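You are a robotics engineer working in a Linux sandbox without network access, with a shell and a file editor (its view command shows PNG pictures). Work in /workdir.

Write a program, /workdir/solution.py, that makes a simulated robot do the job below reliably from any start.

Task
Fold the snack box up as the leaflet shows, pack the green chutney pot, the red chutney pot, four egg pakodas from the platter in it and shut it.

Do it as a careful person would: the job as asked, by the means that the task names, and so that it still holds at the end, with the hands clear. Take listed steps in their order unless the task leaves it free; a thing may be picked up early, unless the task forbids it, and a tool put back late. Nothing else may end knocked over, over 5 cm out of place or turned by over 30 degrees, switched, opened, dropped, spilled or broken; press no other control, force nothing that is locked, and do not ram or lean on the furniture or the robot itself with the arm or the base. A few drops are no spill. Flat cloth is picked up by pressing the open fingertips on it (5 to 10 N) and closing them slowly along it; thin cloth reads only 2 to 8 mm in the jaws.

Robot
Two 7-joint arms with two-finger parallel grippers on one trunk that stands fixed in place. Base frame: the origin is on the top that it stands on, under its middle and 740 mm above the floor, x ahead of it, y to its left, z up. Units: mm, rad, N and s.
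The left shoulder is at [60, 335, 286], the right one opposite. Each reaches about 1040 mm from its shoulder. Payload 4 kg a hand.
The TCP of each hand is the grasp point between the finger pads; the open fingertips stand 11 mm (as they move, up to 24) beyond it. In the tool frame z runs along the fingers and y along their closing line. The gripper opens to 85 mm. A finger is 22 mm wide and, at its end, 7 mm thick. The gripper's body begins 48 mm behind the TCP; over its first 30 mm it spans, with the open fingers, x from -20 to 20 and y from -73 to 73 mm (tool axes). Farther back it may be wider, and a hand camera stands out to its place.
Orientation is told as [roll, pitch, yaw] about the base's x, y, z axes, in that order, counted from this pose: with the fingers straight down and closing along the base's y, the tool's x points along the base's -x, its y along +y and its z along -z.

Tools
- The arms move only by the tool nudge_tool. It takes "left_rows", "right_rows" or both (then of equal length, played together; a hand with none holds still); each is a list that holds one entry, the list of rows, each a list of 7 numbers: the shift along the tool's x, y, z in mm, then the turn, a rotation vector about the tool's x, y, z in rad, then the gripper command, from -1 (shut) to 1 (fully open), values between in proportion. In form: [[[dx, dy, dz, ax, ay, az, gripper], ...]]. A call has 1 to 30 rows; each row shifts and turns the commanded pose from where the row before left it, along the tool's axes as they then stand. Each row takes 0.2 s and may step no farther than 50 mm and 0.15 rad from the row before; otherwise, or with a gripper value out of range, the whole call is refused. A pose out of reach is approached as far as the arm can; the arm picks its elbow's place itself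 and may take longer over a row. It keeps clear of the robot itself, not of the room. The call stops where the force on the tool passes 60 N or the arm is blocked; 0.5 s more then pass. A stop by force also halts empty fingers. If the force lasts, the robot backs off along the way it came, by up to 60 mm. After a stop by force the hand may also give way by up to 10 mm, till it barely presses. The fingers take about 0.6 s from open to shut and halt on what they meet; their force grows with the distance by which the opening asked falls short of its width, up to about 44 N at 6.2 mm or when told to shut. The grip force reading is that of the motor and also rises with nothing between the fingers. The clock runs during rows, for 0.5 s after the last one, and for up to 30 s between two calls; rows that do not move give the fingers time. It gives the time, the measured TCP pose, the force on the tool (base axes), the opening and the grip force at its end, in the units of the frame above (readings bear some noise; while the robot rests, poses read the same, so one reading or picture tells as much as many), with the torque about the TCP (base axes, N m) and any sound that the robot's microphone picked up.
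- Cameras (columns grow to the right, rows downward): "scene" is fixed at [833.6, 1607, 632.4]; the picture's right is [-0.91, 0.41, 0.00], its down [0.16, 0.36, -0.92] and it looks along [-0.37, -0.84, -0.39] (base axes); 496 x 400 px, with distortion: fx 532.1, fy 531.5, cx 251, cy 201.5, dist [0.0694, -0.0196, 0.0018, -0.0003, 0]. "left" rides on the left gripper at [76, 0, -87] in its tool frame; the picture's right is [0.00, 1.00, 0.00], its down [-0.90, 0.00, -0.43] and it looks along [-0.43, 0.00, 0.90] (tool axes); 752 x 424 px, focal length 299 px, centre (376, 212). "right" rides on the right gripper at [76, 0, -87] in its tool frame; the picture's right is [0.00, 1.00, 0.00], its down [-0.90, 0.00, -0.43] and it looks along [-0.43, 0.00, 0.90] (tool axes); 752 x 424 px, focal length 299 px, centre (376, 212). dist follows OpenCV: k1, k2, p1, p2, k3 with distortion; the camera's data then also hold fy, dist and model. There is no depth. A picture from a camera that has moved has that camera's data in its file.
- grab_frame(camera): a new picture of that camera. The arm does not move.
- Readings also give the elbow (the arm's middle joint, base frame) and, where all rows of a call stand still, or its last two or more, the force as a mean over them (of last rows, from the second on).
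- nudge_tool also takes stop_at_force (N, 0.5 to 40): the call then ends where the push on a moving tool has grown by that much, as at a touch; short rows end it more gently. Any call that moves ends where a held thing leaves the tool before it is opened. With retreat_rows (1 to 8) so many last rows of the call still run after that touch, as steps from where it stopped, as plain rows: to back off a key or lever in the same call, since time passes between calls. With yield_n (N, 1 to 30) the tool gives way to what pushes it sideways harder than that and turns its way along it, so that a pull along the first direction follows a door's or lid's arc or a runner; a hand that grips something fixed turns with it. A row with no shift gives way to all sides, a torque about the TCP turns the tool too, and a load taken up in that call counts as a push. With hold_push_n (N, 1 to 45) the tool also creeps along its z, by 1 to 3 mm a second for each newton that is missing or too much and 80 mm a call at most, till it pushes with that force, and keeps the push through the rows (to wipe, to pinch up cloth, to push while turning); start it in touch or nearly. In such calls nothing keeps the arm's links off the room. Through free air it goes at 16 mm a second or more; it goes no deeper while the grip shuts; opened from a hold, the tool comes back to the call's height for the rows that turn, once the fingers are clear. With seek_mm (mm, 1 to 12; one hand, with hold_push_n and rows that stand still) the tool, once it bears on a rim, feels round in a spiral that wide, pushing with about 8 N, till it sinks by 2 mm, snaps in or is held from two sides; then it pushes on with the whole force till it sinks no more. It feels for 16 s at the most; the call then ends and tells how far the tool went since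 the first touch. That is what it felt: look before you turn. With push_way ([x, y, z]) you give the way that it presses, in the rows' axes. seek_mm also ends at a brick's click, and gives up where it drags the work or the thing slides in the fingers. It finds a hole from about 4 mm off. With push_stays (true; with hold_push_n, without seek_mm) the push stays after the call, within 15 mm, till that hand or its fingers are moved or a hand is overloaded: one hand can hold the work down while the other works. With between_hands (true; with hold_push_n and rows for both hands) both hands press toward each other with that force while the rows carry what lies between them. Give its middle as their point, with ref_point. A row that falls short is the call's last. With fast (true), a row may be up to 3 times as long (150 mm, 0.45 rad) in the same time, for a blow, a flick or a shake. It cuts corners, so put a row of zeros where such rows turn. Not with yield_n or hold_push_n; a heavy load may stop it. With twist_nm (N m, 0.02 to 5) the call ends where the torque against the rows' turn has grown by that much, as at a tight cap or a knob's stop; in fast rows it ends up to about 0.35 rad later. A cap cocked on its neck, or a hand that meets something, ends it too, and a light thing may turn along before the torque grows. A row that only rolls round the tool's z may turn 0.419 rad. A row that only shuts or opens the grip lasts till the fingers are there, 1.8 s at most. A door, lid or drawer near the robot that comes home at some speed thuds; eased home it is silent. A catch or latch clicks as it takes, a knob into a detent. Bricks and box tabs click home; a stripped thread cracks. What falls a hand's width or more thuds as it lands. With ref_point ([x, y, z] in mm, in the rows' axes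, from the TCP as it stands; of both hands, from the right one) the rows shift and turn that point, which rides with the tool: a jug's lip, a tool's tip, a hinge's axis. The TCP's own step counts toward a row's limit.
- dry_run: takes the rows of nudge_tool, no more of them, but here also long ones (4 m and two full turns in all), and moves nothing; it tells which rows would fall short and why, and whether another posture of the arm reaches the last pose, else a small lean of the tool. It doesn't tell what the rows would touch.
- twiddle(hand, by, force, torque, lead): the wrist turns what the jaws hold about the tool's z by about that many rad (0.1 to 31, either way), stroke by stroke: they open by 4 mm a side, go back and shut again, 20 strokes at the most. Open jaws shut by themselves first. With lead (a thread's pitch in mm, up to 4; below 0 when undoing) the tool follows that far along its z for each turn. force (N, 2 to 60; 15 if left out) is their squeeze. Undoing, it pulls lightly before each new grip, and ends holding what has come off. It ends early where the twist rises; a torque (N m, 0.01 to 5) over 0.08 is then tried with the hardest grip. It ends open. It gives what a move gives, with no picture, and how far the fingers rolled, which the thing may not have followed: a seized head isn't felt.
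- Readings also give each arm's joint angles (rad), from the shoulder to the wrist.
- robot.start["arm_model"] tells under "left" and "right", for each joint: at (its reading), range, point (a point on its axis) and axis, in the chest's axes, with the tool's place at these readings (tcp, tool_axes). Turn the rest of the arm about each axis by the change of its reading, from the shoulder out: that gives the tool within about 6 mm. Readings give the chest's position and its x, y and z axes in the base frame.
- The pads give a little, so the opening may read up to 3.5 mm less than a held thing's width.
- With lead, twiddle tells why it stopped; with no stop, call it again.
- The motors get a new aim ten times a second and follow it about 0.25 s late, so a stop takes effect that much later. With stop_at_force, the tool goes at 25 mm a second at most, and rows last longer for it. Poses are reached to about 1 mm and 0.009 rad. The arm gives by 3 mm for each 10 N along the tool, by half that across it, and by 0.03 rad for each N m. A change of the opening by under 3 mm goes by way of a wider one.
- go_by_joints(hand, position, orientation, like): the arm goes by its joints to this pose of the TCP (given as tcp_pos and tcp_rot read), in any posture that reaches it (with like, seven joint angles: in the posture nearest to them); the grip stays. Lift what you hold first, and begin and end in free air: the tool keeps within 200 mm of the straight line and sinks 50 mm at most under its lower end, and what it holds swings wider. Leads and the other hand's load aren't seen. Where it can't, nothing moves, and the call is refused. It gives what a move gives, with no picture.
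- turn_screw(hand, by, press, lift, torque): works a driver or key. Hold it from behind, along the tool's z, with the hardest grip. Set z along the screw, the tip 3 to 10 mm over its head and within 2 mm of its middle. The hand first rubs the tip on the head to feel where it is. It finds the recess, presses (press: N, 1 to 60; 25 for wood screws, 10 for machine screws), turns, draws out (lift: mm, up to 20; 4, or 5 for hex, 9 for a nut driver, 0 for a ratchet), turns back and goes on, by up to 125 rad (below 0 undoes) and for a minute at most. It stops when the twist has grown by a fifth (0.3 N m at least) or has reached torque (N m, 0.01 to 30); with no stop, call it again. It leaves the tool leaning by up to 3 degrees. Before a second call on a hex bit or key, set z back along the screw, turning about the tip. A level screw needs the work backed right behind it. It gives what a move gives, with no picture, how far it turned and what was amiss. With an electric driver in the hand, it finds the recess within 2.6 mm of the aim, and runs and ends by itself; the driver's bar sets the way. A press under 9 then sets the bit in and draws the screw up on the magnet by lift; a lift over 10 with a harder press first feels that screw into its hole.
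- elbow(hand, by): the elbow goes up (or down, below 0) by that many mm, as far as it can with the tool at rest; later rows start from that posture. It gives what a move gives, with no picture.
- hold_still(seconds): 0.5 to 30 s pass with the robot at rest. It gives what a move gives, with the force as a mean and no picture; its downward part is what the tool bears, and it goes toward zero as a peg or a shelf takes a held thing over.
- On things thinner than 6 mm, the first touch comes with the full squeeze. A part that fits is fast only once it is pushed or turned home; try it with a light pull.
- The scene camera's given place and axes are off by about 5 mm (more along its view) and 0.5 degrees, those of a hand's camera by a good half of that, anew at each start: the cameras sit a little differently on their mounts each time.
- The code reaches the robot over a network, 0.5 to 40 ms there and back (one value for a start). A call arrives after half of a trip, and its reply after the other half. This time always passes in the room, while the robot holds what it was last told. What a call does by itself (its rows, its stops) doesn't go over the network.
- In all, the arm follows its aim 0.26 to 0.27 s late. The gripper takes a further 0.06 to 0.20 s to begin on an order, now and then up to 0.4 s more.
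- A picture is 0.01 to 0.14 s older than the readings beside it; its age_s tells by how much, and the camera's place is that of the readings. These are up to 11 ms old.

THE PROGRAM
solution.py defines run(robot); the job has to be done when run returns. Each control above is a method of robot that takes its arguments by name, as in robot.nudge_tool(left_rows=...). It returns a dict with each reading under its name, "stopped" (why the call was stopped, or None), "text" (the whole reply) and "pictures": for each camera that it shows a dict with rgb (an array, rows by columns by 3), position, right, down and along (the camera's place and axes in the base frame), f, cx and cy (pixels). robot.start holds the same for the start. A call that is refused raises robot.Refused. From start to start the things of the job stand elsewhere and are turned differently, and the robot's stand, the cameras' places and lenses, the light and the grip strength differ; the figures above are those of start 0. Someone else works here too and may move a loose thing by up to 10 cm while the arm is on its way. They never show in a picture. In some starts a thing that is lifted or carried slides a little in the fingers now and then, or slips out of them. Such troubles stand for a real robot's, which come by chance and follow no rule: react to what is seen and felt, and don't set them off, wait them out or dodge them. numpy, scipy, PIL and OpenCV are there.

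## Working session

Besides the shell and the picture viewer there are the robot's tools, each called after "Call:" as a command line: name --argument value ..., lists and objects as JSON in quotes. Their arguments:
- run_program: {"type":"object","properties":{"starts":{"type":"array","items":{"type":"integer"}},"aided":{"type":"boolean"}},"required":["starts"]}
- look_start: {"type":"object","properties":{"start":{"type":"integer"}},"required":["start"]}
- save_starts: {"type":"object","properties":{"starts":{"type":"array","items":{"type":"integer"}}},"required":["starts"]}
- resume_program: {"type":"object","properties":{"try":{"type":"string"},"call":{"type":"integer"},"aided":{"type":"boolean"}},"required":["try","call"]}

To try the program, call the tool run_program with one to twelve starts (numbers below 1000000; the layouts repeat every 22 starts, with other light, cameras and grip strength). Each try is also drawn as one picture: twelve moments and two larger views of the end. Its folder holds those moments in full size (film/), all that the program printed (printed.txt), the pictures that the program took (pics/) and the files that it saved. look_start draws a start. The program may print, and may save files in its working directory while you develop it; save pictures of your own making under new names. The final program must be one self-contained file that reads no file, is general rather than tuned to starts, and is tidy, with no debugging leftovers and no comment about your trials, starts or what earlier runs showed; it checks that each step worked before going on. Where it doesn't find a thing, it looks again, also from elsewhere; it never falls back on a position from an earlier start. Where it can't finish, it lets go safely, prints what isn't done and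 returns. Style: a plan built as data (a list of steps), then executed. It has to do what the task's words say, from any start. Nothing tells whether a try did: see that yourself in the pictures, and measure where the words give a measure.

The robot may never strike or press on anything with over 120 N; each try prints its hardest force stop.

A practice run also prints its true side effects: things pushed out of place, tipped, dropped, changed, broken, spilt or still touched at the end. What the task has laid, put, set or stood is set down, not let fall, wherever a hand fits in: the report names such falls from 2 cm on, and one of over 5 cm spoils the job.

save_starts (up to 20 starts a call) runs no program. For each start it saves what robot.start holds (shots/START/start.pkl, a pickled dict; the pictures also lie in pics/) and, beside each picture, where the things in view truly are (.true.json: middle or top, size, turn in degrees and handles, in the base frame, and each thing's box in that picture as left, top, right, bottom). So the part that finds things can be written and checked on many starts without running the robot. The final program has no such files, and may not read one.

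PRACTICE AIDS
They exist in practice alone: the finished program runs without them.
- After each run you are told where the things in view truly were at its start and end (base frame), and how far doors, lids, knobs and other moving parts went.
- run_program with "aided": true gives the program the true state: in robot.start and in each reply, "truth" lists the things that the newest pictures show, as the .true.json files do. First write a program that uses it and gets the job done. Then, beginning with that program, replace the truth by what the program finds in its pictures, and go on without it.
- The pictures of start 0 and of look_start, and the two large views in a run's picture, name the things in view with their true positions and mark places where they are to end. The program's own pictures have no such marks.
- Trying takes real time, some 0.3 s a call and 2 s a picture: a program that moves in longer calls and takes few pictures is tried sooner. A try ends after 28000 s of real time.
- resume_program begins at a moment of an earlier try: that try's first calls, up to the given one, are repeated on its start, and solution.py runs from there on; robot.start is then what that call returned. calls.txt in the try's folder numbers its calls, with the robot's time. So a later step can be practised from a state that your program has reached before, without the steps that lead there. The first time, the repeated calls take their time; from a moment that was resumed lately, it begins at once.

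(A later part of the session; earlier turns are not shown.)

```bash
cd /workdir; cat dev/parts/e_sight.py
```

```text
# ---------------------------------------------------------------- pictures

CAMERA_POSE = pose([76, 0, -87], tool_axes([-0.43, 0, 0.903], V))
HALF_VIEW = np.array([1.2, 0.67])       # tangents of a hand camera's half angles of view, less a margin
COARSE = 4                              # masks are worked out for every so many pixels


def hidden(eyes, points, centres, radii):
    """Whether spheres [..., m, 3] stand between cameras [..., 3] and points [n, 3]."""
    rays, centres = points - eyes[..., None, :], centres - eyes[..., None, :]
    lengths = np.linalg.norm(rays, axis=-1, keepdims=True)
    along = (rays / lengths) @ np.swapaxes(centres, -1, -2)
    return (((centres ** 2).sum(-1)[..., None, :] - along ** 2 < radii ** 2) & (along > 0) & (along < lengths)).any(-1)


def viewpoints(hand, target, distances):
    """Tool poses from which the camera sees a point beside the fingers, and what speaks against each."""
    azimuth, tools, costs = azimuth_of(SHOULDER[hand] - target), [], []
    leans = [(0, 0), *product((16, 30), range(0, 360, 60))]
    for distance, (lean, side), roll in product(distances, leans, range(0, 360, 30)):
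        sight = leaning(lean, azimuth + side, level(roll))
        axes = sight @ turn(V, 11)
        tools.append(pose(target - distance * sight[:, 2] - axes @ CAMERA_POSE[:3, 3], axes))
        costs.append(0.12 * lean + 0.01 * distance)
    return np.array(tools), np.array(costs)


def share_in_view(tools, points, opening):
    cameras = tools @ CAMERA_POSE
    local = carry(np.linalg.inv(cameras), points)
    framed = (abs(local[..., :2]) < HALF_VIEW * local[..., 2:]).all(-1)
    eyes = cameras[:, :3, 3]
    framed &= ~hidden(eyes, points, carry(tools, hand_spheres(opening)[:11]), HAND_RADII[:11] + 3)
    framed &= ~hidden(eyes, points, STAND[:, :3], STAND[:, 3])
    return framed.mean(-1)


def ramp(values, low, high):
    """Evidence that rises from -1 at low to 1 at high."""
    return np.clip((2 * values - low - high) / (high - low), -1, 1)


def sample(image, pixels):
    """The values of an image at pixels [m, n, 2]; 0 outside of it."""
    pixels = np.asarray(pixels, np.float32)
    if not pixels.size:
        return np.zeros(pixels.shape[:2], np.float32)
    return cv2.remap(image.astype(np.float32, copy=False), pixels, None, cv2.INTER_LINEAR)


def depths(rays, polygons):
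    """Where rays [n, 3] from the origin meet convex polygons [m, corners, 3], in ray lengths; inf if they miss."""
    sides = np.cross(polygons, np.roll(polygons, -1, 1))
    normals = sides.sum(1)
    reach = (normals * polygons[:, 0]).sum(-1)
    inside = (sides * np.sign(reach)[:, None, None] @ rays.T >= 0).all(1)
    return np.where(inside, reach[:, None] / (normals @ rays.T + 1e-9), np.inf)


class Picture:
    """A picture without distortion or colour cast, and where it was taken from.

    light, red and yellow are the logarithms of brightness, red over green and green over blue, all 0 on lit card.
    tone is high on card, even in the shade, and low on wood and on the card's cut edges."""

    def __init__(self, camera, shot, mounts, body):
        self.camera, self.mounts = camera, mounts
        self.given = pose(shot['position'], tool_axes(np.array(shot['along']), np.array(shot['right'])))
        self.lens = np.array([[shot['f'], 0, shot['cx']], [0, shot.get('fy', shot['f']), shot['cy']], [0, 0, 1.0]])
        rgb = np.asarray(shot['rgb'], np.float32)
        self.size = rgb.shape[1::-1]
        if shot.get('dist') is not None:
            maps = cv2.initUndistortRectifyMap(self.lens, np.array(shot['dist'], float), None, self.lens, self.size,
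                                               cv2.CV_32FC1)
            rgb = cv2.remap(rgb, *maps, cv2.INTER_LINEAR, borderMode=cv2.BORDER_REPLICATE)
        colours = np.log(cv2.GaussianBlur(rgb, (0, 0), 0.7) + 8) @ np.float32([[1 / 3, 1, 0], [1 / 3, -1, 1], [1 / 3, 0, -1]])
        some = colours[::COARSE, ::COARSE].reshape(-1, 3)
        whiteness = some[:, 0] - some[:, 1:].sum(1) - 9 * np.maximum(np.hypot(*some[:, 1:].T) - 0.12, 0)
        white = np.median(some[whiteness >= np.percentile(whiteness, 91)], 0)
        self.light, self.red, self.yellow = np.moveaxis(colours - white, -1, 0)
        self.tone = self.light - 4 * np.maximum(self.red, -0.05)
        mast = (self.light < -0.7) & (self.light + 5 * (self.red + self.yellow) < -2) & (self.red < 0.03)
        mast = ndimage.binary_dilation(ndimage.binary_opening(mast, iterations=3), iterations=4)
        self.clear = ~self.mask_spheres(*body) & ~mast

    @property
    def place(self):
        return self.given @ self.mounts[self.camera]

    def project(self, points):
        """Pixels of points in the base frame."""
        return self.pixels(carry(np.linalg.inv(self.place), points))

    def pixels(self, local):
        """Pixels of points in the camera's frame; those behind it land far outside."""
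        return np.where(local[..., 2:] > 10, local[..., :2] / np.maximum(local[..., 2:], 10), 9) * self.lens.diagonal()[:2] + self.lens[:2, 2]

    def rays(self, pixels):
        return np.column_stack([(pixels - self.lens[:2, 2]) / self.lens.diagonal()[:2], np.ones(len(pixels))])

    def mask(self, covers):
        """The pixels whose rays, in the camera's frame, pass a test."""
        grid = np.stack(np.meshgrid(*(np.arange(size // COARSE) for size in self.size)), -1)
        covered = covers(self.rays(grid.reshape(-1, 2) * COARSE + (COARSE - 1) / 2)).reshape(grid.shape[:2])
        return cv2.resize(np.float32(covered), self.size) > 0.1

    def mask_spheres(self, centres, radii):
        centres = carry(np.linalg.inv(self.place), centres)
        apart = np.linalg.norm(centres, axis=1) > radii + 25
        return self.mask(lambda rays: hidden(np.zeros(3), 3000 * rays, centres[apart], radii[apart]))

    def mask_polygons(self, polygons):
        local = carry(np.linalg.inv(self.place), polygons)
        return self.mask(lambda rays: np.isfinite(depths(rays, local)).any(0))


# ---------------------------------------------------------------- finding things roughly
# A pattern is a set of points, fixed to a thing, with weights that tell whether the thing should show there.

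CORNERS = np.array([np.pad(panel.outline, ((0, 7 - len(panel.outline)), (0, 0)), 'edge') for panel in PANELS.values()])


def card_frames(box, angles):
    return box @ np.array(list(panel_frames(angles).values()))


def card_polygons(box, angles):
    return carry(card_frames(box, angles), CORNERS)


def leaflet_polygons(place, margin=10):
    """The leaflet's face, foot and prop."""
    x, y, z = LEAFLET + margin
    section = [(-y, 0), (z * np.tan(np.radians(30)) - y, z), (y, 0)]
    return carry(place, np.array([[(-x, *start), (x, *start), (x, *end), (-x, *end)]
                                  for start, end in zip(section, section[1:] + section[:1])]))


def balanced(inner, outer):
    return np.vstack([inner, outer]), np.r_[np.full(len(inner), 0.5 / len(inner)), np.full(len(outer), -0.5 / len(outer))]


def card_pattern(eye, angles, step=14):
    """Points of the table on either side of the rim of the card's outline, for an eye in the box frame."""
    grid = np.stack(np.meshgrid(np.arange(-480, 330, step), np.arange(-280, 281, step), [CARD / 2], indexing='ij'), -1)[:, :, 0]
    covered = np.isfinite(depths(grid.reshape(-1, 3) - eye, card_polygons(np.eye(4), angles) - eye)).any(0)
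    covered = ndimage.binary_closing(covered.reshape(grid.shape[:2]))
    some = np.indices(covered.shape).sum(0) % 2 == 0
    return balanced(grid[some & covered & ~ndimage.binary_erosion(covered, iterations=2)],
                    grid[some & ~covered & ndimage.binary_dilation(covered, iterations=2)])


def platter_pattern():
    def rim(margin):
        x, y = PLATTER[:2] + margin
        corners = np.array([(-x, -y), (x, -y), (x, y), (-x, y)])
        return np.linspace(corners, np.roll(corners, -1, 0), 6, endpoint=False).reshape(-1, 2)

    return balanced(np.insert(np.vstack([rim(-4), rim(-14)]), 2, PLATTER[2], 1),
                    np.insert(np.vstack([rim(8), rim(20)]), 2, PLATTER[2] / 2, 1))


def leaflet_pattern():
    def face(xs, slopes):
        return [(x, slope * sin(30) - LEAFLET[1], slope * cos(30)) for x, slope in product(xs, slopes)]

    along, end = np.linspace(-190, 190, 12), LEAFLET[0]
    return balanced(face(along, (5, 20, 120, 280)) + face((5 - end, 18 - end, end - 18, end - 5), range(20, 300, 40)),
                    [(x, -LEAFLET[1] - gap, 0) for x, gap in product(along, (6, 22))]
                    + face((-6 - end, -20 - end, end + 20, end + 6), range(0, 300, 40)))


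def ring(radius, height, count=16):
    return np.array([radius * level(azimuth) + height * UP for azimuth in np.arange(count) * 360 / count])


def pattern_scores(views, places):
    """How well the pattern fits at places [x, y, heading], summed over views (picture, evidence, points, weights)."""
    scores = np.zeros(len(places))
    for (picture, evidence, points, weights), start in product(views, range(0, len(places), 8000)):
        onto = np.float32(picture.lens @ np.linalg.inv(picture.place)[:3] @ flat_pose(*places[start:start + 8000].T))
        spots = np.float32(np.insert(points, 3, 1, 1)) @ np.swapaxes(onto, 1, 2)
        pixels = np.where(spots[..., 2:] > 10, spots[..., :2] / np.maximum(spots[..., 2:], 10), -9)
        scores[start:start + 8000] += sample(evidence, pixels) @ weights
    return scores


def hunt(views, middle, span, steps, allowed=None):
    """The place within a span around a middle [x, y, heading] where a pattern fits best, and its score. A test may
    tell which poses are allowed."""
    steps = np.array(steps, float)
    axes = [centre + step * np.arange(-(half // step), half // step + 1) for centre, half, step in zip(middle, span, steps)]
    places = np.stack(np.meshgrid(*axes), -1).reshape(-1, 3)
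    if allowed:
        places = np.vstack([middle, places[allowed(flat_pose(*places.T))]])
    for kept in (60, 15, 4, 1):
        steps /= 2
        places = places[np.argsort(-pattern_scores(views, places))[:kept]]
        places = np.unique((places[:, None] + steps * list(product((-1, 0, 1), repeat=3))).reshape(-1, 3), axis=0)
    scores = pattern_scores(views, places)
    return flat_pose(*places[scores.argmax()]), scores.max()


# ---------------------------------------------------------------- fitting the card's edges

RIM_STEP = 9
TRUST = {'left': 1.0, 'right': 1.0, 'scene': 0.35}


@dataclass(frozen=True)
class Rim:
    """Points along the panels' outlines, on the flat blank."""
    panel: np.ndarray       # index in PANELS
    point: np.ndarray
    along: np.ndarray
    out: np.ndarray
    cut: np.ndarray         # whether the card ends here, rather than being creased


def make_rim():
    rows = []
    for index, (name, panel) in enumerate(PANELS.items()):
        for start, end in zip(panel.outline, np.roll(panel.outline, -1, 0)):
            along, count = unit(end - start), int(np.linalg.norm(end - start) / RIM_STEP)
            out = np.cross(along, UP) * np.sign(np.cross(along, UP) @ (start - panel.outline.mean(0)))
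            hinged = {title for title, each in PANELS.items() if name in (title, each.parent)
                      and abs((np.array([start, end]) - each.hinge) @ each.out).max() < 0.1}
            if panel.parent and hinged <= {name}:
                rows += [(index, start + (end - start) * (k + 0.5) / count, along, out, not hinged) for k in range(count)]
    return Rim(*map(np.array, zip(*rows)))


RIM = make_rim()


@dataclass(frozen=True)
class Edges:
    """Where a picture should show a step from white card down to something darker."""
    panel: np.ndarray
    point: np.ndarray       # on the flat blank
    pixel: np.ndarray
    normal: np.ndarray      # in the picture, toward the dark
    zoom: np.ndarray        # pixels to the mm

    def stride(self):
        """The step across the edges that shifts are counted in: a pixel, or more from close by."""
        return self.normal * np.maximum(self.zoom / 1.25, 1)[:, None]


def expected_edges(picture, clear, box, angles):
    """The card is white up to the rim of each face, and its cut edges are dark."""
    frames = card_frames(np.linalg.inv(picture.place) @ box, angles)
    axes = frames[RIM.panel, :3, :3]
    points, along, out = (np.einsum('nij,nj->ni', axes, vectors) for vectors in (RIM.point, RIM.along, RIM.out))
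    points += frames[RIM.panel, :3, 3]
    facing = -np.sign((axes[..., 2] * points).sum(1))
    cut_shows = RIM.cut & ((out * unit(points)).sum(1) < -0.3)
    across = np.cross(along, points)
    across *= np.sign((across * out).sum(1))[:, None]
    normals, pixels = unit(across[:, :2] + 1e-9), picture.pixels(points)
    kept = np.flatnonzero(sample(clear, pixels[None])[0] > 0.99)
    hits = depths(picture.rays(np.vstack([pixels[kept] + side * 3.5 * normals[kept] for side in (-1, 1)])),
                  carry(frames, CORNERS)).reshape(len(PANELS), 2, -1) - points[kept, 2]
    inner, outer = np.isfinite(hits).any(0)
    hits[RIM.panel[kept], :, np.arange(len(kept))] = np.inf
    open_view = hits.min((0, 1)) > -7
    near = kept[open_view & inner & (cut_shows[kept] | ~outer)]
    far = kept[open_view & outer & np.where(RIM.cut[kept], cut_shows[kept] & (hits[:, 1].min(0) > 10), ~inner)]
    which, side = np.r_[near, far], np.r_[np.ones(len(near)), -np.ones(len(far))][:, None]
    offsets = side * CARD / 2 * np.where(RIM.cut[:, None], facing[:, None] * axes[..., 2], unit(across))[which]
    return Edges(RIM.panel[which], RIM.point[which] + np.einsum('nji,nj->ni', axes[which], offsets),
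                 picture.pixels(points[which] + offsets), side * normals[which], picture.lens[0, 0] / points[which, 2])


def find_steps(picture, edges, reach):
    """For each expected edge, how far along its normal the nearest good step lies, and how clear it is (0 to 1)."""
    offsets = np.arange(-reach - 2, reach + 3)
    tones = sample(picture.tone, edges.pixel[:, None] + offsets[:, None] * edges.stride()[:, None])
    falls = tones[:, :-2] - tones[:, 2:]
    before, fall, after = falls[:, :-2], falls[:, 1:-1], falls[:, 2:]
    clarity = np.clip(np.minimum(fall / 0.3, (tones[:, :-4] + 1.15) / 0.3), 0, 1) * (fall >= np.maximum(before, after))
    shifts = offsets[2:-2] + 0.5 * (after - before) / np.maximum(2 * fall - before - after, 1e-3)
    best = (clarity * (1 - 0.4 * abs(offsets[2:-2]) / reach)).argmax(1)[:, None]
    return np.take_along_axis(shifts, best, 1)[:, 0], np.take_along_axis(clarity, best, 1)[:, 0]


def edge_support(views, box, angles):
    """For each panel, how many edges the views (picture, clear) should show, and how many they do."""
    due, shown = np.zeros((2, len(PANELS)))
    for picture, clear in views:
        edges = expected_edges(picture, clear, box, angles)
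        shifts, clarity = find_steps(picture, edges, 3)
        steps = edges.pixel + shifts[:, None] * edges.stride()
        apart, spacing = steps - steps[:, None], RIM_STEP * edges.zoom
        overlap = ((abs((apart * edges.normal).sum(-1)) < 2.5) & (edges.normal @ edges.normal.T > 0.9)
                   ) * np.maximum(1 - np.linalg.norm(apart, axis=-1) / spacing, 0)
        weights = TRUST[picture.camera] / overlap.sum(1)
        due += np.bincount(edges.panel, weights, len(PANELS))
        shown += np.bincount(edges.panel, weights * clarity / (1 + (shifts / 2.5) ** 4), len(PANELS))
    return due, shown


def edge_score(views, box, angles):
    """What speaks for the box standing so: edges that show, less those missing and any card under the table."""
    due, shown = edge_support(views, box, angles)
    return shown.sum() - 0.4 * due.sum() + min(card_polygons(box, angles)[..., 2].min() + 5, 0)


def fit_edges(views, box, angles, reaches, panels=(), camera=None, leeway=10.0):
    """Draws the model onto the edges that the views show within ever shorter reaches. The box's place, the angles
    of some panels and the mount of a camera give way; the mount is changed in place."""
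    mounts = views[0][0].mounts
    mount = mounts.get(camera)
    scales = np.r_[leeway, leeway, leeway / 3, [5.0] * len(panels), ([4.0] * 3 + [0.4] * 3) * (camera is not None)]

    def state(change):
        change = change * scales
        if camera:
            mounts[camera] = mount @ pose(change[-6:-3], Rotation.from_rotvec(change[-3:], degrees=True).as_matrix())
        return (box @ flat_pose(*change[:3]),
                angles | {name: angles.get(name, 0) + more for name, more in zip(panels, change[3:])})

    def misses(change, matches):
        frames, found = card_frames(*state(change)), []
        for picture, edges, shifts, _ in matches:
            moved = picture.project(carry(frames[edges.panel], edges.point[:, None])[:, 0]) - edges.pixel
            found.append((moved * edges.normal).sum(1) / np.linalg.norm(edges.stride(), axis=1) - shifts)
        return np.concatenate(found)

    change, nudges = np.zeros(len(scales)), 0.02 * np.eye(len(scales))
    for reach in reaches:
        found = [(picture, expected_edges(picture, clear, *state(change))) for picture, clear in views]
        matches = [(picture, edges, *find_steps(picture, edges, reach)) for picture, edges in found]
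        trust = np.concatenate([0.3 * TRUST[picture.camera] * clarity ** 2 for picture, *_, clarity in matches])
        miss = misses(change, matches)
        slopes = np.column_stack([misses(change + nudge, matches) - miss for nudge in nudges]) / 0.02
        step = np.zeros(len(scales))
        for tolerance in np.geomspace(reach / 2, 0.8, 6):
            weighted = slopes.T * trust / (1 + ((miss + slopes @ step) / tolerance) ** 2)
            step = -np.linalg.solve(weighted @ slopes + np.eye(len(scales)), weighted @ miss + change)
        change = change + step
    return state(change)


def swept_angles(angles, name):
    low = -54 if name.endswith(('ear', 'lid', 'flap')) else 0
    return [angles | {name: angle} for angle in np.arange(low, 120, 1.5)]


def sweep_panel(views, box, angles, name):
    """The angles with one panel turned to where the edges fit best; it stays as it is if they tell nothing."""
    return max([angles, *swept_angles(angles, name)], key=lambda trial: edge_score(views, box, trial)
               - min(abs(trial.get(name, 0) - angles.get(name, 0)) / 4, 4))


def well_seen(views, box, angles, least):
    due, shown = edge_support(views, box, angles)
    return shown.sum() > max(0.62 * due.sum(), least)


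# ---------------------------------------------------------------- finding the things of the job

ANYWHERE = (0, 0, 0), (900, 900, 180), (24, 24, 8)
NEARBY = (130, 130, 24), (16, 16, 6)
TABLE_THICKNESS = 30.0


def white_evidence(picture):
    return ramp(picture.tone, -0.85, -0.25)


def wood_evidence(picture):
    return np.minimum(ramp(picture.red, 0.04, 0.12), ramp(picture.light, -0.1, -0.3))


def platter_evidence(picture):
    return np.minimum(ramp(picture.light + 3 * picture.yellow, -0.3, 0.1), ramp(picture.red, 0.04, 0.12))


def food_evidence(picture):
    red, yellow = picture.red, picture.yellow
    return {'green': ramp(red, -0.05, -0.15), 'red': ramp(red - 1.5 * yellow, 0.1, 0.25),
            'pakoda': np.minimum(ramp(red + yellow, 0.44, 0.58), ramp(red - yellow, 0.2, 0.1))}


def clear_views(pictures, *solids):
    """Each picture with the pixels that neither the robot nor some solids, given as polygons, take up."""
    return [(picture, np.logical_and.reduce([picture.clear, *(~picture.mask_polygons(solid) for solid in solids)]))
            for picture in pictures]


def pattern_views(views, evidence, pattern):
    return [(picture, np.float32(evidence(picture) * clear), *pattern) for picture, clear in views]


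def room_patterns(views):
    return {'leaflet': pattern_views(views, white_evidence, leaflet_pattern()),
            'platter': pattern_views(views, platter_evidence, platter_pattern())}


def wood_votes(views, middle):
    """Points of the table's plane round a middle, and how much speaks for wood there. Wood that does not go on down
    to the table's underside is its rim, seen from outside."""
    grid = np.stack(np.meshgrid(*[np.arange(-1200.0, 1201, 12)] * 2, [0]), -1)[:, :, 0]
    votes = np.full(grid.shape[:2], -0.03)
    for picture, clear in views:
        top, bottom = (sample(wood_evidence(picture) * clear, picture.project(grid + middle - depth * UP))
                       for depth in (0, TABLE_THICKNESS))
        votes += TRUST[picture.camera] * np.where(bottom < 0, np.minimum(top, bottom), top)
    return grid, votes


def find_table(views, middle):
    """The rectangle round a point that takes in the most wood and the least of anything else, as half planes."""
    grid, votes = wood_votes(views, middle)
    best = (-np.inf, None)
    for heading in np.arange(0, 90, 1.5):
        ways = np.array([level(heading + 90 * quarter) for quarter in range(4)])
        cells, limits = np.maximum(grid @ ways.T // 12, 0).astype(int), np.full(4, 30)
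        for side in list(range(4)) * 3:
            limits[side] = cells.max()
            within = (cells <= limits).all(-1)
            gains = np.cumsum(np.bincount(cells[within, side], votes[within]))
            limits[side] = gains.argmax()
        if gains.max() > best[0]:
            best = gains.max(), np.column_stack([ways[:, :2], -12 * limits - ways @ middle])
    return best[1]


def find_room(pictures, box, leaflet, doubt):
    """The room round the flat blank, with the leaflet near a given place; None if it is not well seen."""
    patterns = room_patterns(clear_views(pictures, card_polygons(box, {})))
    leaflet, leaflet_fit = hunt(patterns['leaflet'], flat_place(leaflet), *NEARBY)
    platter, platter_fit = hunt(patterns['platter'], *ANYWHERE)
    table = find_table(clear_views(pictures, card_polygons(box, {}), leaflet_polygons(leaflet)), box[:3, 3])
    wall = [*leaflet[:2, 1], -leaflet[:3, 1] @ leaflet[:3, 3] - BACKROOM]
    return Room(leaflet, platter, np.vstack([table, wall]), doubt) if min(leaflet_fit, platter_fit) > 0.3 else None


def survey(pictures):
    """The flat blank's place and the room round it, or None."""
    grid, votes = wood_votes(clear_views(pictures), 0)
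    wood = grid[ndimage.binary_opening(votes > 0.1, iterations=4), :2]
    if not len(wood):
        return None
    table = Room(None, None, ConvexHull(wood).equations)

    def on_wood(places):
        return table.on_table(places[:, None, :3, 3]) > 10

    def readable(places):
        reader = carry(np.linalg.inv(places), box[None, :3, 3])[:, 0]
        return (reader[:, 1] < -LEAFLET[1] - 80) & on_wood(places)

    options, solids = [], []
    for _ in range(2):      # the leaflet may pass for the blank, so the second best gets a try too
        blank = pattern_views(clear_views(pictures, *solids), white_evidence, card_pattern(2000 * UP, {}))
        box, fit = hunt(blank, *ANYWHERE, on_wood)
        solids = [card_polygons(box, {})]
        leaflet, leaflet_fit = hunt(room_patterns(clear_views(pictures, *solids))['leaflet'], *ANYWHERE, readable)
        options.append((fit + leaflet_fit, box, leaflet))
    fit, box, leaflet = max(options, key=lambda option: option[0])
    room = find_room(pictures, box, leaflet, 30)
    return (box, room) if room and fit > 0.8 else None


def track_room(picture, room, box, angles):
    """The room with the leaflet or the platter at a new place, if one of them has plainly been moved."""
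    for name, views in room_patterns(clear_views([picture], card_polygons(box, angles))).items():
        before = flat_place(getattr(room, name))
        place, fit = hunt(views, before, *NEARBY)
        if fit > max(hunt(views, before, (8, 8, 2), (4, 4, 1))[1] + 0.15, 0.6):
            room = replace(room, **{name: place})
    return room


def place_box(views, box, angles, panels=()):
    """The box's place and angles, if it stands near where it did and is folded much like this."""
    rough = box
    for _ in range(2):
        patterns = [pattern_views([view], white_evidence,
                                  card_pattern((np.linalg.inv(rough) @ view[0].place)[:3, 3], angles))[0] for view in views]
        rough = hunt(patterns, flat_place(rough), *NEARBY)[0]
    states = [fit_edges(views, start, angles, (14, 8, 4, 3), panels) for start in (box, rough)]
    return max(states, key=lambda state: edge_score(views, *state))


def find_box(pictures, room, box, guesses, panels):
    """The box's place and angles, from guesses that may be far off for some panels. None if the hands' cameras do
    not see the box well, or if the first of these panels might as well stand otherwise."""
    views, states = clear_views(pictures, leaflet_polygons(room.leaflet)), []
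    for angles in guesses:
        place, angles = place_box(views, box, angles, panels[:1])
        for name in panels:
            angles = sweep_panel(views, place, angles, name)
        fixed = LOCKED if angles.get('front wall', 0) > 78 else {}
        loose = [name for name, angle in angles.items() if angle and name not in fixed]
        states.append(fit_edges(views, place, angles | fixed, (8, 5, 3, 3), loose))
    place, angles = max(states, key=lambda state: edge_score(views, *state))
    for name in panels[:1]:
        rivals = [rival for rival in states + [(place, trial) for trial in swept_angles(angles, name)[::2]]
                  if abs(rival[1].get(name, 0) - angles.get(name, 0)) > 20]
        if edge_score(views, place, angles) < max(edge_score(views, *rival) for rival in rivals) + 2:
            return None
    return (place, angles) if well_seen([view for view in views if view[0].camera in HANDS], place, angles, 25) else None


def track_box(pictures, room, box, angles):
    """The box's place, which is far from where it was only if the pictures speak plainly for that."""
    views = clear_views(pictures, leaflet_polygons(room.leaflet))
    near = fit_edges(views, box, angles, (6, 4, 3), leeway=1.0)[0]
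    far = place_box(views, box, angles)[0]
    if edge_score(views, far, angles) > edge_score(views, near, angles) + 7 and well_seen(views, far, angles, 20):
        return far
    return near if well_seen(views, near, angles, 20) else box


def calibrate(pictures, room, box, leeway):
    """Fits a camera's mount, and the blank's place with some leeway, to its pictures; gives that place, or None if
    they do not all agree with it."""
    views = clear_views(pictures, leaflet_polygons(room.leaflet))
    pictures[0].mounts[pictures[0].camera] = np.eye(4)
    place = fit_edges(views, box, {}, (14, 8, 4, 3, 3), camera=pictures[0].camera, leeway=leeway)[0]
    return place if all(well_seen([view], place, {}, 5) for view in views) else None


def find_food(picture, room, box, middle, span, plainly):
    """The kinds and the feet of the pieces of food that show within a span around a point, the nearest first. A
    pakoda that is partly hidden or lies close to others does not show plainly."""
    axis = np.arange(-span, span + 1, 1.5)
    feet = np.stack(np.meshgrid(axis + middle[0], axis + middle[1], [0.0]), -1)[:, :, 0]
    for place, size in ((box, np.array([88, 85, CARD])), (room.platter, PLATTER + [4, 4, 0])):
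        feet[(abs(carry(np.linalg.inv(place), feet)[..., :2]) < size[:2]).all(-1), 2] = size[2]
    radii = 1.5 * np.hypot(*np.mgrid[-20:21, -20:21])

    def mean(evidence, height, inner, outer):
        band = np.float32((inner <= radii) & (radii < outer))
        return cv2.filter2D(sample(evidence, picture.project(feet + height * UP)), -1, band / band.sum())

    pieces = []
    for kind, evidence in food_evidence(picture).items():
        if kind == 'pakoda':
            scores = (mean(evidence, 14, 0, 19) - mean(evidence, 14, 21, 28)) / 2
        else:
            scores = (mean(evidence, FOOD_HEIGHT, 0, 16) + mean(white_evidence(picture), FOOD_HEIGHT, 18, 22)) / 2
        peaks = (scores == ndimage.maximum_filter(scores, 31)) & (scores > (0.55 if plainly or kind != 'pakoda' else 0.3))
        pieces += [(kind, foot) for foot in feet[peaks]]
    return sorted(pieces, key=lambda piece: np.linalg.norm(piece[1] - middle))


class Eyes:
    """Takes pictures; knows how each camera sits on its mount."""

    def __init__(self, robot, arms):
        self.robot, self.arms = robot, arms
        self.mounts = {camera: np.eye(4) for camera in ('scene', *HANDS)}
        self.first = {camera: Picture(camera, robot.start['pictures'][camera], self.mounts, arms.body())
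                      for camera in self.mounts}

    def take(self, camera):
        return Picture(camera, self.robot.grab_frame(camera=camera)['pictures'][camera], self.mounts, self.arms.body())
```

```bash
cd /workdir; cat dev/parts/f_steps.py; cat dev/aid.py
```

```text
# ---------------------------------------------------------------- the steps

FRONT_EARS = {'left front ear', 'right front ear'}
SLOTS = np.array([(u, v, CARD) for u in (-53, -3, 46) for v in (-34, 34)])     # where the food is set


def underlay(*names):
    """Points that must lie on the table for work on these panels."""
    outlines = [PANELS[name].outline for name in names]
    return np.vstack([outline.mean(0) + 0.7 * (outline - outline.mean(0)) for outline in outlines])


def swept(name, states):
    return np.vstack([card_points(angles, family(name)) for angles in states])


def flap_stroke(name, corners, states, held, force, places, **more):
    work = flap_choices(name, corners, places).clear_of(states, family(name) | FRONT_EARS)
    return Stroke(work, holding_choices(held).clear_of(states), force, np.cross(PANELS[name].out, UP),
                  sweep=swept(name, states[:1]), support=underlay(held, name), **more)


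def fold_stroke(name, angles, until, dwell):
    held = 'lid' if PANELS[name].parent == 'lid' else 'floor'
    places = (-20, 0, 20) if held == 'lid' else (-50, -25, 0, 25, 50)
    states = [angles, {**angles, name: 90}, {**angles, name: min(until, 150)}]
    start = angles.get(name, 0)
    corners = folding_corners(PANELS[name].width, start, min(until + (6 if start > 30 else 0), 165))
    return flap_stroke(name, corners, states, held, 38, places, peak=-5, dwell=dwell,
                       strut=-STRUT_FORCE * PANELS[name].out if start < 30 else None)


def ear_stroke(name, angles):
    states = [{**angles, name: angle} for angle in (angles.get(name, 0), 20, 90)]
    work = ear_choices(name, angles, 142, 84 if 'front' in name else 90).clear_of(states, {name, PANELS[name].parent})
    return Stroke(work, holding_choices().clear_of(states), 20, peak=-6, dwell=8, sweep=swept(name, states))


def front_stroke(name, angles):
    states = [angles, {**angles, name: 90}]
    return flap_stroke(name, front_corners(), states, 'floor', 35, (-40, -20, 0, 20, 40), peak=-6, dwell=8,
                       strut=-14 * U)


def lock_stroke(name, angles):
    front = family(name) | FRONT_EARS
    return Stroke(roll_choices().clear_of([angles], front), locking_choices().clear_of([angles], front), 25)


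def raise_stroke(name, angles):
    states = [{**angles, name: wall, 'lid': lid} for wall, lid in ((0, 0), (45, -5), (90, -10))]
    holds = holding_choices().clear_of(states)
    backward = carry(holds.keys[:, 0], fingertip(HOLD_OPENING) * UP[None])[:, 0, 0] < 10    # else the box tips
    return Stroke(raising_choices(), holds.only(backward), 35, peak=-7, dwell=8, sweep=swept(name, states))


def shut_stroke(name, angles):
    """A lid that an earlier attempt has left half shut needs no leading up, and the box no holding."""
    leading = angles[name] < 35 or angles['back wall'] < 72
    moments = LEAVING if leading else [(angles[name] - 14, 175, 90)]
    lower = np.clip(0.18 * (50 - angles['lid flap']), -2, 5)    # brings the flap's edge to the same height
    moments = moments + [(lid + lower, u, z) for lid, u, z in TUCKING[:2]] + TUCKING[2:]
    work = shutting_choices(moments, leading, np.clip(angles[name], 0, 42) * leading)
    states = [{**angles, 'back wall': wall, name: 0} for wall in (20, 50)] if leading else [angles]
    return Stroke(work, tucking_choices(moments, len(work.openings)), 20 * leading, dwell=8,
                  peak=-len(LIFT_OFF), handover=-len(moments) - len(LIFT_OFF), sweep=swept(name, states))


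@dataclass
class Fold:
    """A step of the folding. It has worked if its panel then stands at the angle low or more."""
    title: str
    panel: str
    maker: object           # (panel, angles) -> Stroke
    action: str             # the method of Job that plays the stroke
    low: float
    usual: float
    others: dict = field(default_factory=dict)      # the angles at which it usually leaves other panels
    also: tuple = ()        # other panels that may end at any angle
    mishaps: tuple = ()     # angles at which the panels may stand if it works only in part

    def after(self, angles):
        return {**angles, **self.others, self.panel: self.usual}

    def outcomes(self, angles):
        return [self.after(angles), angles, *({**angles, **mishap} for mishap in self.mishaps)]

    def watched(self):
        return [self.panel, *self.also]

    def done(self, angles):
        return angles.get(self.panel, 0) >= self.low


@dataclass
class Pack:
    """A piece of food to be set in the box."""
    title: str
    kind: str
    slot: int

    def after(self, angles):
        return angles


def side_wall(side):
    ears = {f'{side} {end} ear': -44 for end in ('front', 'back')}
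    return Fold(f'raise the {side} wall', f'{side} wall', partial(fold_stroke, until=163, dwell=8), 'perform',
                84, 96, ears, tuple(ears))


def ear(side, end):
    return Fold(f'turn the {side} {end} ear in', f'{side} {end} ear', ear_stroke, 'perform',
                60 if end == 'front' else 76, 80,
                {f'{side} wall': 89})


def wing(side):
    return Fold(f'crease the {side} wing', f'{side} wing', partial(fold_stroke, until=150, dwell=8), 'perform',
                84, 88)


# The steps of one entry may be done in any order.
PLAN = [
    [side_wall('left'), side_wall('right')],
    [ear('left', 'front'), ear('right', 'front')],
    [Fold('crease the inner wall', 'inner wall', partial(fold_stroke, until=160, dwell=0), 'perform', 66, 81)],
    [Fold('raise the front wall', 'front wall', front_stroke, 'perform', 40, 54)],
    [Fold('roll the inner wall down till its tabs click', 'front wall', lock_stroke, 'lock', 82, 90,
          LOCKED | {'left wall': 89, 'right wall': 89}, mishaps=({'front wall': 53, 'wall top': 45, 'inner wall': 74},))],
    [ear('left', 'back'), ear('right', 'back')],
    [wing('left'), wing('right'),
     Fold("crease the lid's flap", 'lid flap', partial(fold_stroke, until=100, dwell=4), 'perform', 42, 54)],
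    [Fold('raise the back wall', 'back wall', raise_stroke, 'perform', 18, 30, {'lid': -3}, ('lid',),
          ({'back wall': 13, 'lid': 34},))],
    [Pack('pack the green chutney pot', 'green', 0)],
    [Pack('pack the red chutney pot', 'red', 1)],
    *([Pack(f'pack egg pakoda {count} of 4', 'pakoda', 1 + count)] for count in (1, 2, 3, 4)),
    [Fold('shut the lid with its flaps inside', 'lid', shut_stroke, 'shut', 86, 91,
          {'back wall': 90, 'lid flap': 90, 'left back ear': 90, 'right back ear': 90},
          ('back wall', 'lid flap'),
          tuple({'back wall': wall, 'lid': lid, 'lid flap': flap}
                for wall, lid, flap in ((20, 45, 54), (55, 30, 54), (88, 40, 45), (88, 55, 0), (88, 72, 0))))],
]
exec(open('/workdir/dev/lib.py').read())
T0=time.time(); import traceback
def pname(n): return n[10:].replace('side','wall').replace('lid wing','wing').replace('lid front flap','lid flap')
class Spy:
    """logs calls"""
    def __init__(s,robot):
        s.r=robot; s.start=robot.start; s.Refused=robot.Refused; s.job=None; s.n=0; s.truth={}; s.seen=[]; s.tag=''; s.loud=False; s.clock=0
    def absorb(s,r):
        t=r.get('truth') or []; s.seen=t['things'] if isinstance(t,dict) else t
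        for x in s.seen: s.truth[x['name']]=x
    def __getattr__(s,k):
        f=getattr(s.r,k)
        def g(**kw):
            r=f(**kw); s.n+=1; j=s.job; s.clock=r.get('clock',s.clock)
            if k=='grab_frame':
                s.absorb(r); p=dict(r['pictures'][kw['camera']]); p['rgb']=cv2.imencode('.png',p['rgb'])[1]
                pickle.dump(dict(shot=p,camera=kw['camera'],truth=s.seen,all=dict(s.truth),tag=s.tag or ' '.join(f.name for f in traceback.extract_stack() if f.name in('glance','inspect','pack','look_for','calibrate','recover')),reading={a:b for a,b in {**j.arms.reading,**r}.items() if a not in('pictures','truth','arm_model')},
                    box=j.box,angles=dict(j.angles),packed=list(j.packed),mounts=dict(j.eyes.mounts),room=None if j.room is None else (j.room.leaflet,j.room.platter,j.room.table)),open(f"p{s.n:03d}_{kw['camera']}.pkl",'wb'))
            else:
                odd=[l.replace('out of reach, approached as far as the arm can','OOR')[:140] for l in r['text'].split('\n') if l and not l.startswith(('hardest press','stops so','left_','right_','clock','chest','left joints','right joints','stopped'))]
                o=f"#{s.n} t{r['clock']:.0f} {k[:4]}{len((kw.get('left_rows') or kw.get('right_rows') or [[]])[0])}"
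                B=j.box if j is not None and j.box is not None else np.eye(4)
                for h in HANDS:
                    if h+'_rows' in kw or kw.get('hand')==h or k=='hold_still' or (j and h in j.arms.pressing):
                        R=Rotation.from_euler('xyz',r[h+'_tcp_rot']).as_matrix()@DOWN_POSE
                        tp=carry(np.linalg.inv(B),(np.array(r[h+'_tcp_pos'])+R[:,2]*fingertip(r[h+'_opening']))[None])[0]
                        F=B[:3,:3].T@r[h+'_ft_force']
                        o+=f" | {h[0].upper()} {tp[0]:.0f},{tp[1]:.0f},{tp[2]:.0f} F{F[0]:.0f},{F[1]:.0f},{F[2]:.0f} w{r[h+'_opening']:.0f} g{r[h+'_finger_force']:.0f} de{np.linalg.norm(arm_spheres(h,posture_for(h,pose(r[h+'_tcp_pos'],R))[0])[2]-r[h+'_elbow']):.0f}"
                o=' '.join([o,re.sub(r'stopped in row (\d+) .(.)\w+ hand.: the held thing left the tool.*',r'LT\1\2',r['stopped'] or '').split('; the commanded')[0][:110],*odd]); log(o)
                pickle.dump({'n':s.n,**{a:b for a,b in r.items() if a not in('pictures','truth')}},open('log.pkl','ab'))
                if s.loud or r['stopped'] and 'left the tool' not in r['stopped'] and 'stop_at_force' not in kw: print(o)
            return r
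        return g
def log(o): open('log.txt','a').write(o+'\n')
def true_angles(things): return {pname(x['name']):x['now'] for x in things if 'now' in x}
def true_box(seen,all_):
    """box pose from hinge pivots"""
    b=next((x for x in seen if x['name']=='snack box'),None)
    if b is None: return None
    M=tpose(b,-90); A=[np.zeros(2)]; Bp=[b['centre'][:2]]; F=panel_frames(true_angles(all_.values()))
    for x in seen:
        n=pname(x['name'])
        if n in('left wall','right wall','front wall','back wall','lid','lid flap','inner wall') and 'pivot' in x:
            A.append(carry(F[n],PANELS[n].hinge[None])[0,:2]); Bp.append(x['pivot'][:2])
    A=np.array(A); Bp=np.array(Bp,float)
    if len(A)>2 and np.abs(carry(M,np.c_[A,0*A[:,0]])[:,:2]-Bp).max()<8:
        a=A-A.mean(0); c=Bp-Bp.mean(0); h=np.degrees(np.arctan2((a[:,0]*c[:,1]-a[:,1]*c[:,0]).sum(),(a*c).sum()))
        M=flat_pose(*(Bp.mean(0)-turn(UP,h)[:2,:2]@A.mean(0)),h)
    return M
def short(n): return {'left wing':'lwg','right wing':'rwg'}.get(n) or ''.join(w[0] for w in n.split())
KIND={'green chutney pot':'green','red chutney pot':'red','egg pakoda':'pakoda'}
def true_food(seen): return [(KIND[x['name']],np.array([*x['centre'][:2],x['foot_top_z'][0]],float)) for x in seen if x['name'] in KIND]
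def keep(j):
    a=j.arms; e=j.eyes
    pickle.dump(dict(box=j.box,angles=j.angles,packed=j.packed,room=(j.room.leaflet,j.room.platter,j.room.table),todo=[[t.title for t in g] for g in j.todo],opening=a.opening,swivel=dict(ELBOW_SWIVEL),truth=j.robot.truth,
        eyes={k:v for k,v in vars(e).items() if k in('mounts','kinds')}),open(f'state_{j.robot.n}.pkl','wb'))
def restore(j,run,call):
    st=pickle.load(open(f'/workdir/runs/{run}/state_{call}.pkl','rb')); by={t.title:t for g in PLAN for t in g}
    j.box,j.angles,j.packed,j.room=st['box'],st['angles'],st['packed'],Room(*st['room']); j.todo=[[by[t] for t in g] for g in st['todo']]
    j.arms.opening=st['opening']; j.robot.truth=st['truth']; j.robot.n+=call; vars(j.eyes).update(st['eyes'])
    j.get_ready=lambda:None; j.arms.mind_elbow('left'); j.arms.mind_elbow('right')
def dev_run(robot,resume=None,until=None,loud=False,patch={}):
    global Job
    spy=Spy(robot); spy.loud=loud
    if resume: spy.start=dict(spy.hold_still(seconds=0.5),pictures={c:robot.grab_frame(camera=c)['pictures'][c] for c in('scene',*HANDS)}); spy.n+=3
    Base=Job
    class DevJob(Base):
        def __init__(j,r):
            Base.__init__(j,r); j.robot=r; spy.job=j; j.told={}; j.line=[]
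            if resume: restore(j,*resume)
        def report(j,what):
            a=true_angles(spy.truth.values()); new={k:v for k,v in j.angles.items() if abs(v-j.told.get(k,0))>5}; ch=' '.join(f'{short(k)}{v:.0f}'+(f'/{a[k]:.0f}' if abs(v-a.get(k,v))>4 else '') for k,v in new.items())
            j.told.update(new); b=true_box(spy.seen,spy.truth)
            o=f"@{spy.n} {what}: {ch}"+(f" e{displacement(b,j.box):.0f}" if b is not None and displacement(b,j.box)>3 else ''); log(o+f' t{spy.clock:.0f} [{time.time()-T0:.0f}s]'); j.line.append(o); keep(j)
        def tick_off(j,step):
            Base.tick_off(j,step); j.report(short(getattr(step,'panel','pack')))
            if until and step.title.startswith(until): raise Trouble('dev stop')
        def get_ready(j):
            Base.get_ready(j); T=spy.truth; j.report('cal '+' '.join(f"{np.linalg.norm(getattr(j.room,a)[:2,3]-T[n]['centre'][:2]):.0f}" for a,n in(('leaflet','snack box leaflet'),('platter','platter')) if n in T))
        def move_box(j): Base.move_box(j); j.report('move '+','.join(str(round(x)) for x in flat_place(j.box)))
        def recover(j,step):
            r=Base.recover(j,step); j.report('recover'); return r
    for k,v in patch.items(): setattr(DevJob,k,v)
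    Job=DevJob
    try: final_run(spy)
    finally: print(' | '.join(spy.job.line),f'[t{spy.clock:.0f}, {time.time()-T0:.0f}s]')
final_run=run
def load(f):
    d=pickle.load(open(f,'rb')); d['shot']['rgb']=cv2.imdecode(d['shot']['rgb'],1); return d

def peek(j,tag,cam='scene'):
    j.robot.tag='peek'; j.robot.grab_frame(camera=cam); j.robot.tag=''; a=true_angles(j.robot.seen); b=true_box(j.robot.seen,j.robot.truth)
    ch=' '.join(f'{short(k)}{v:.0f}' for k,v in a.items() if abs(v-j.told.get(k,0))>1.5); j.told.update({k:v for k,v in a.items() if abs(v-j.told.get(k,0))>1.5})
    d=flat_place(np.linalg.inv(j.box)@b) if b is not None else [0,0,0]
    o=f'  ~{tag}: {ch}'+(f' d{d[0]:.0f},{d[1]:.0f},{d[2]:.1f}' if np.abs(d).max()>1 else ''); log(o)
    if j.robot.loud: print(o)
```

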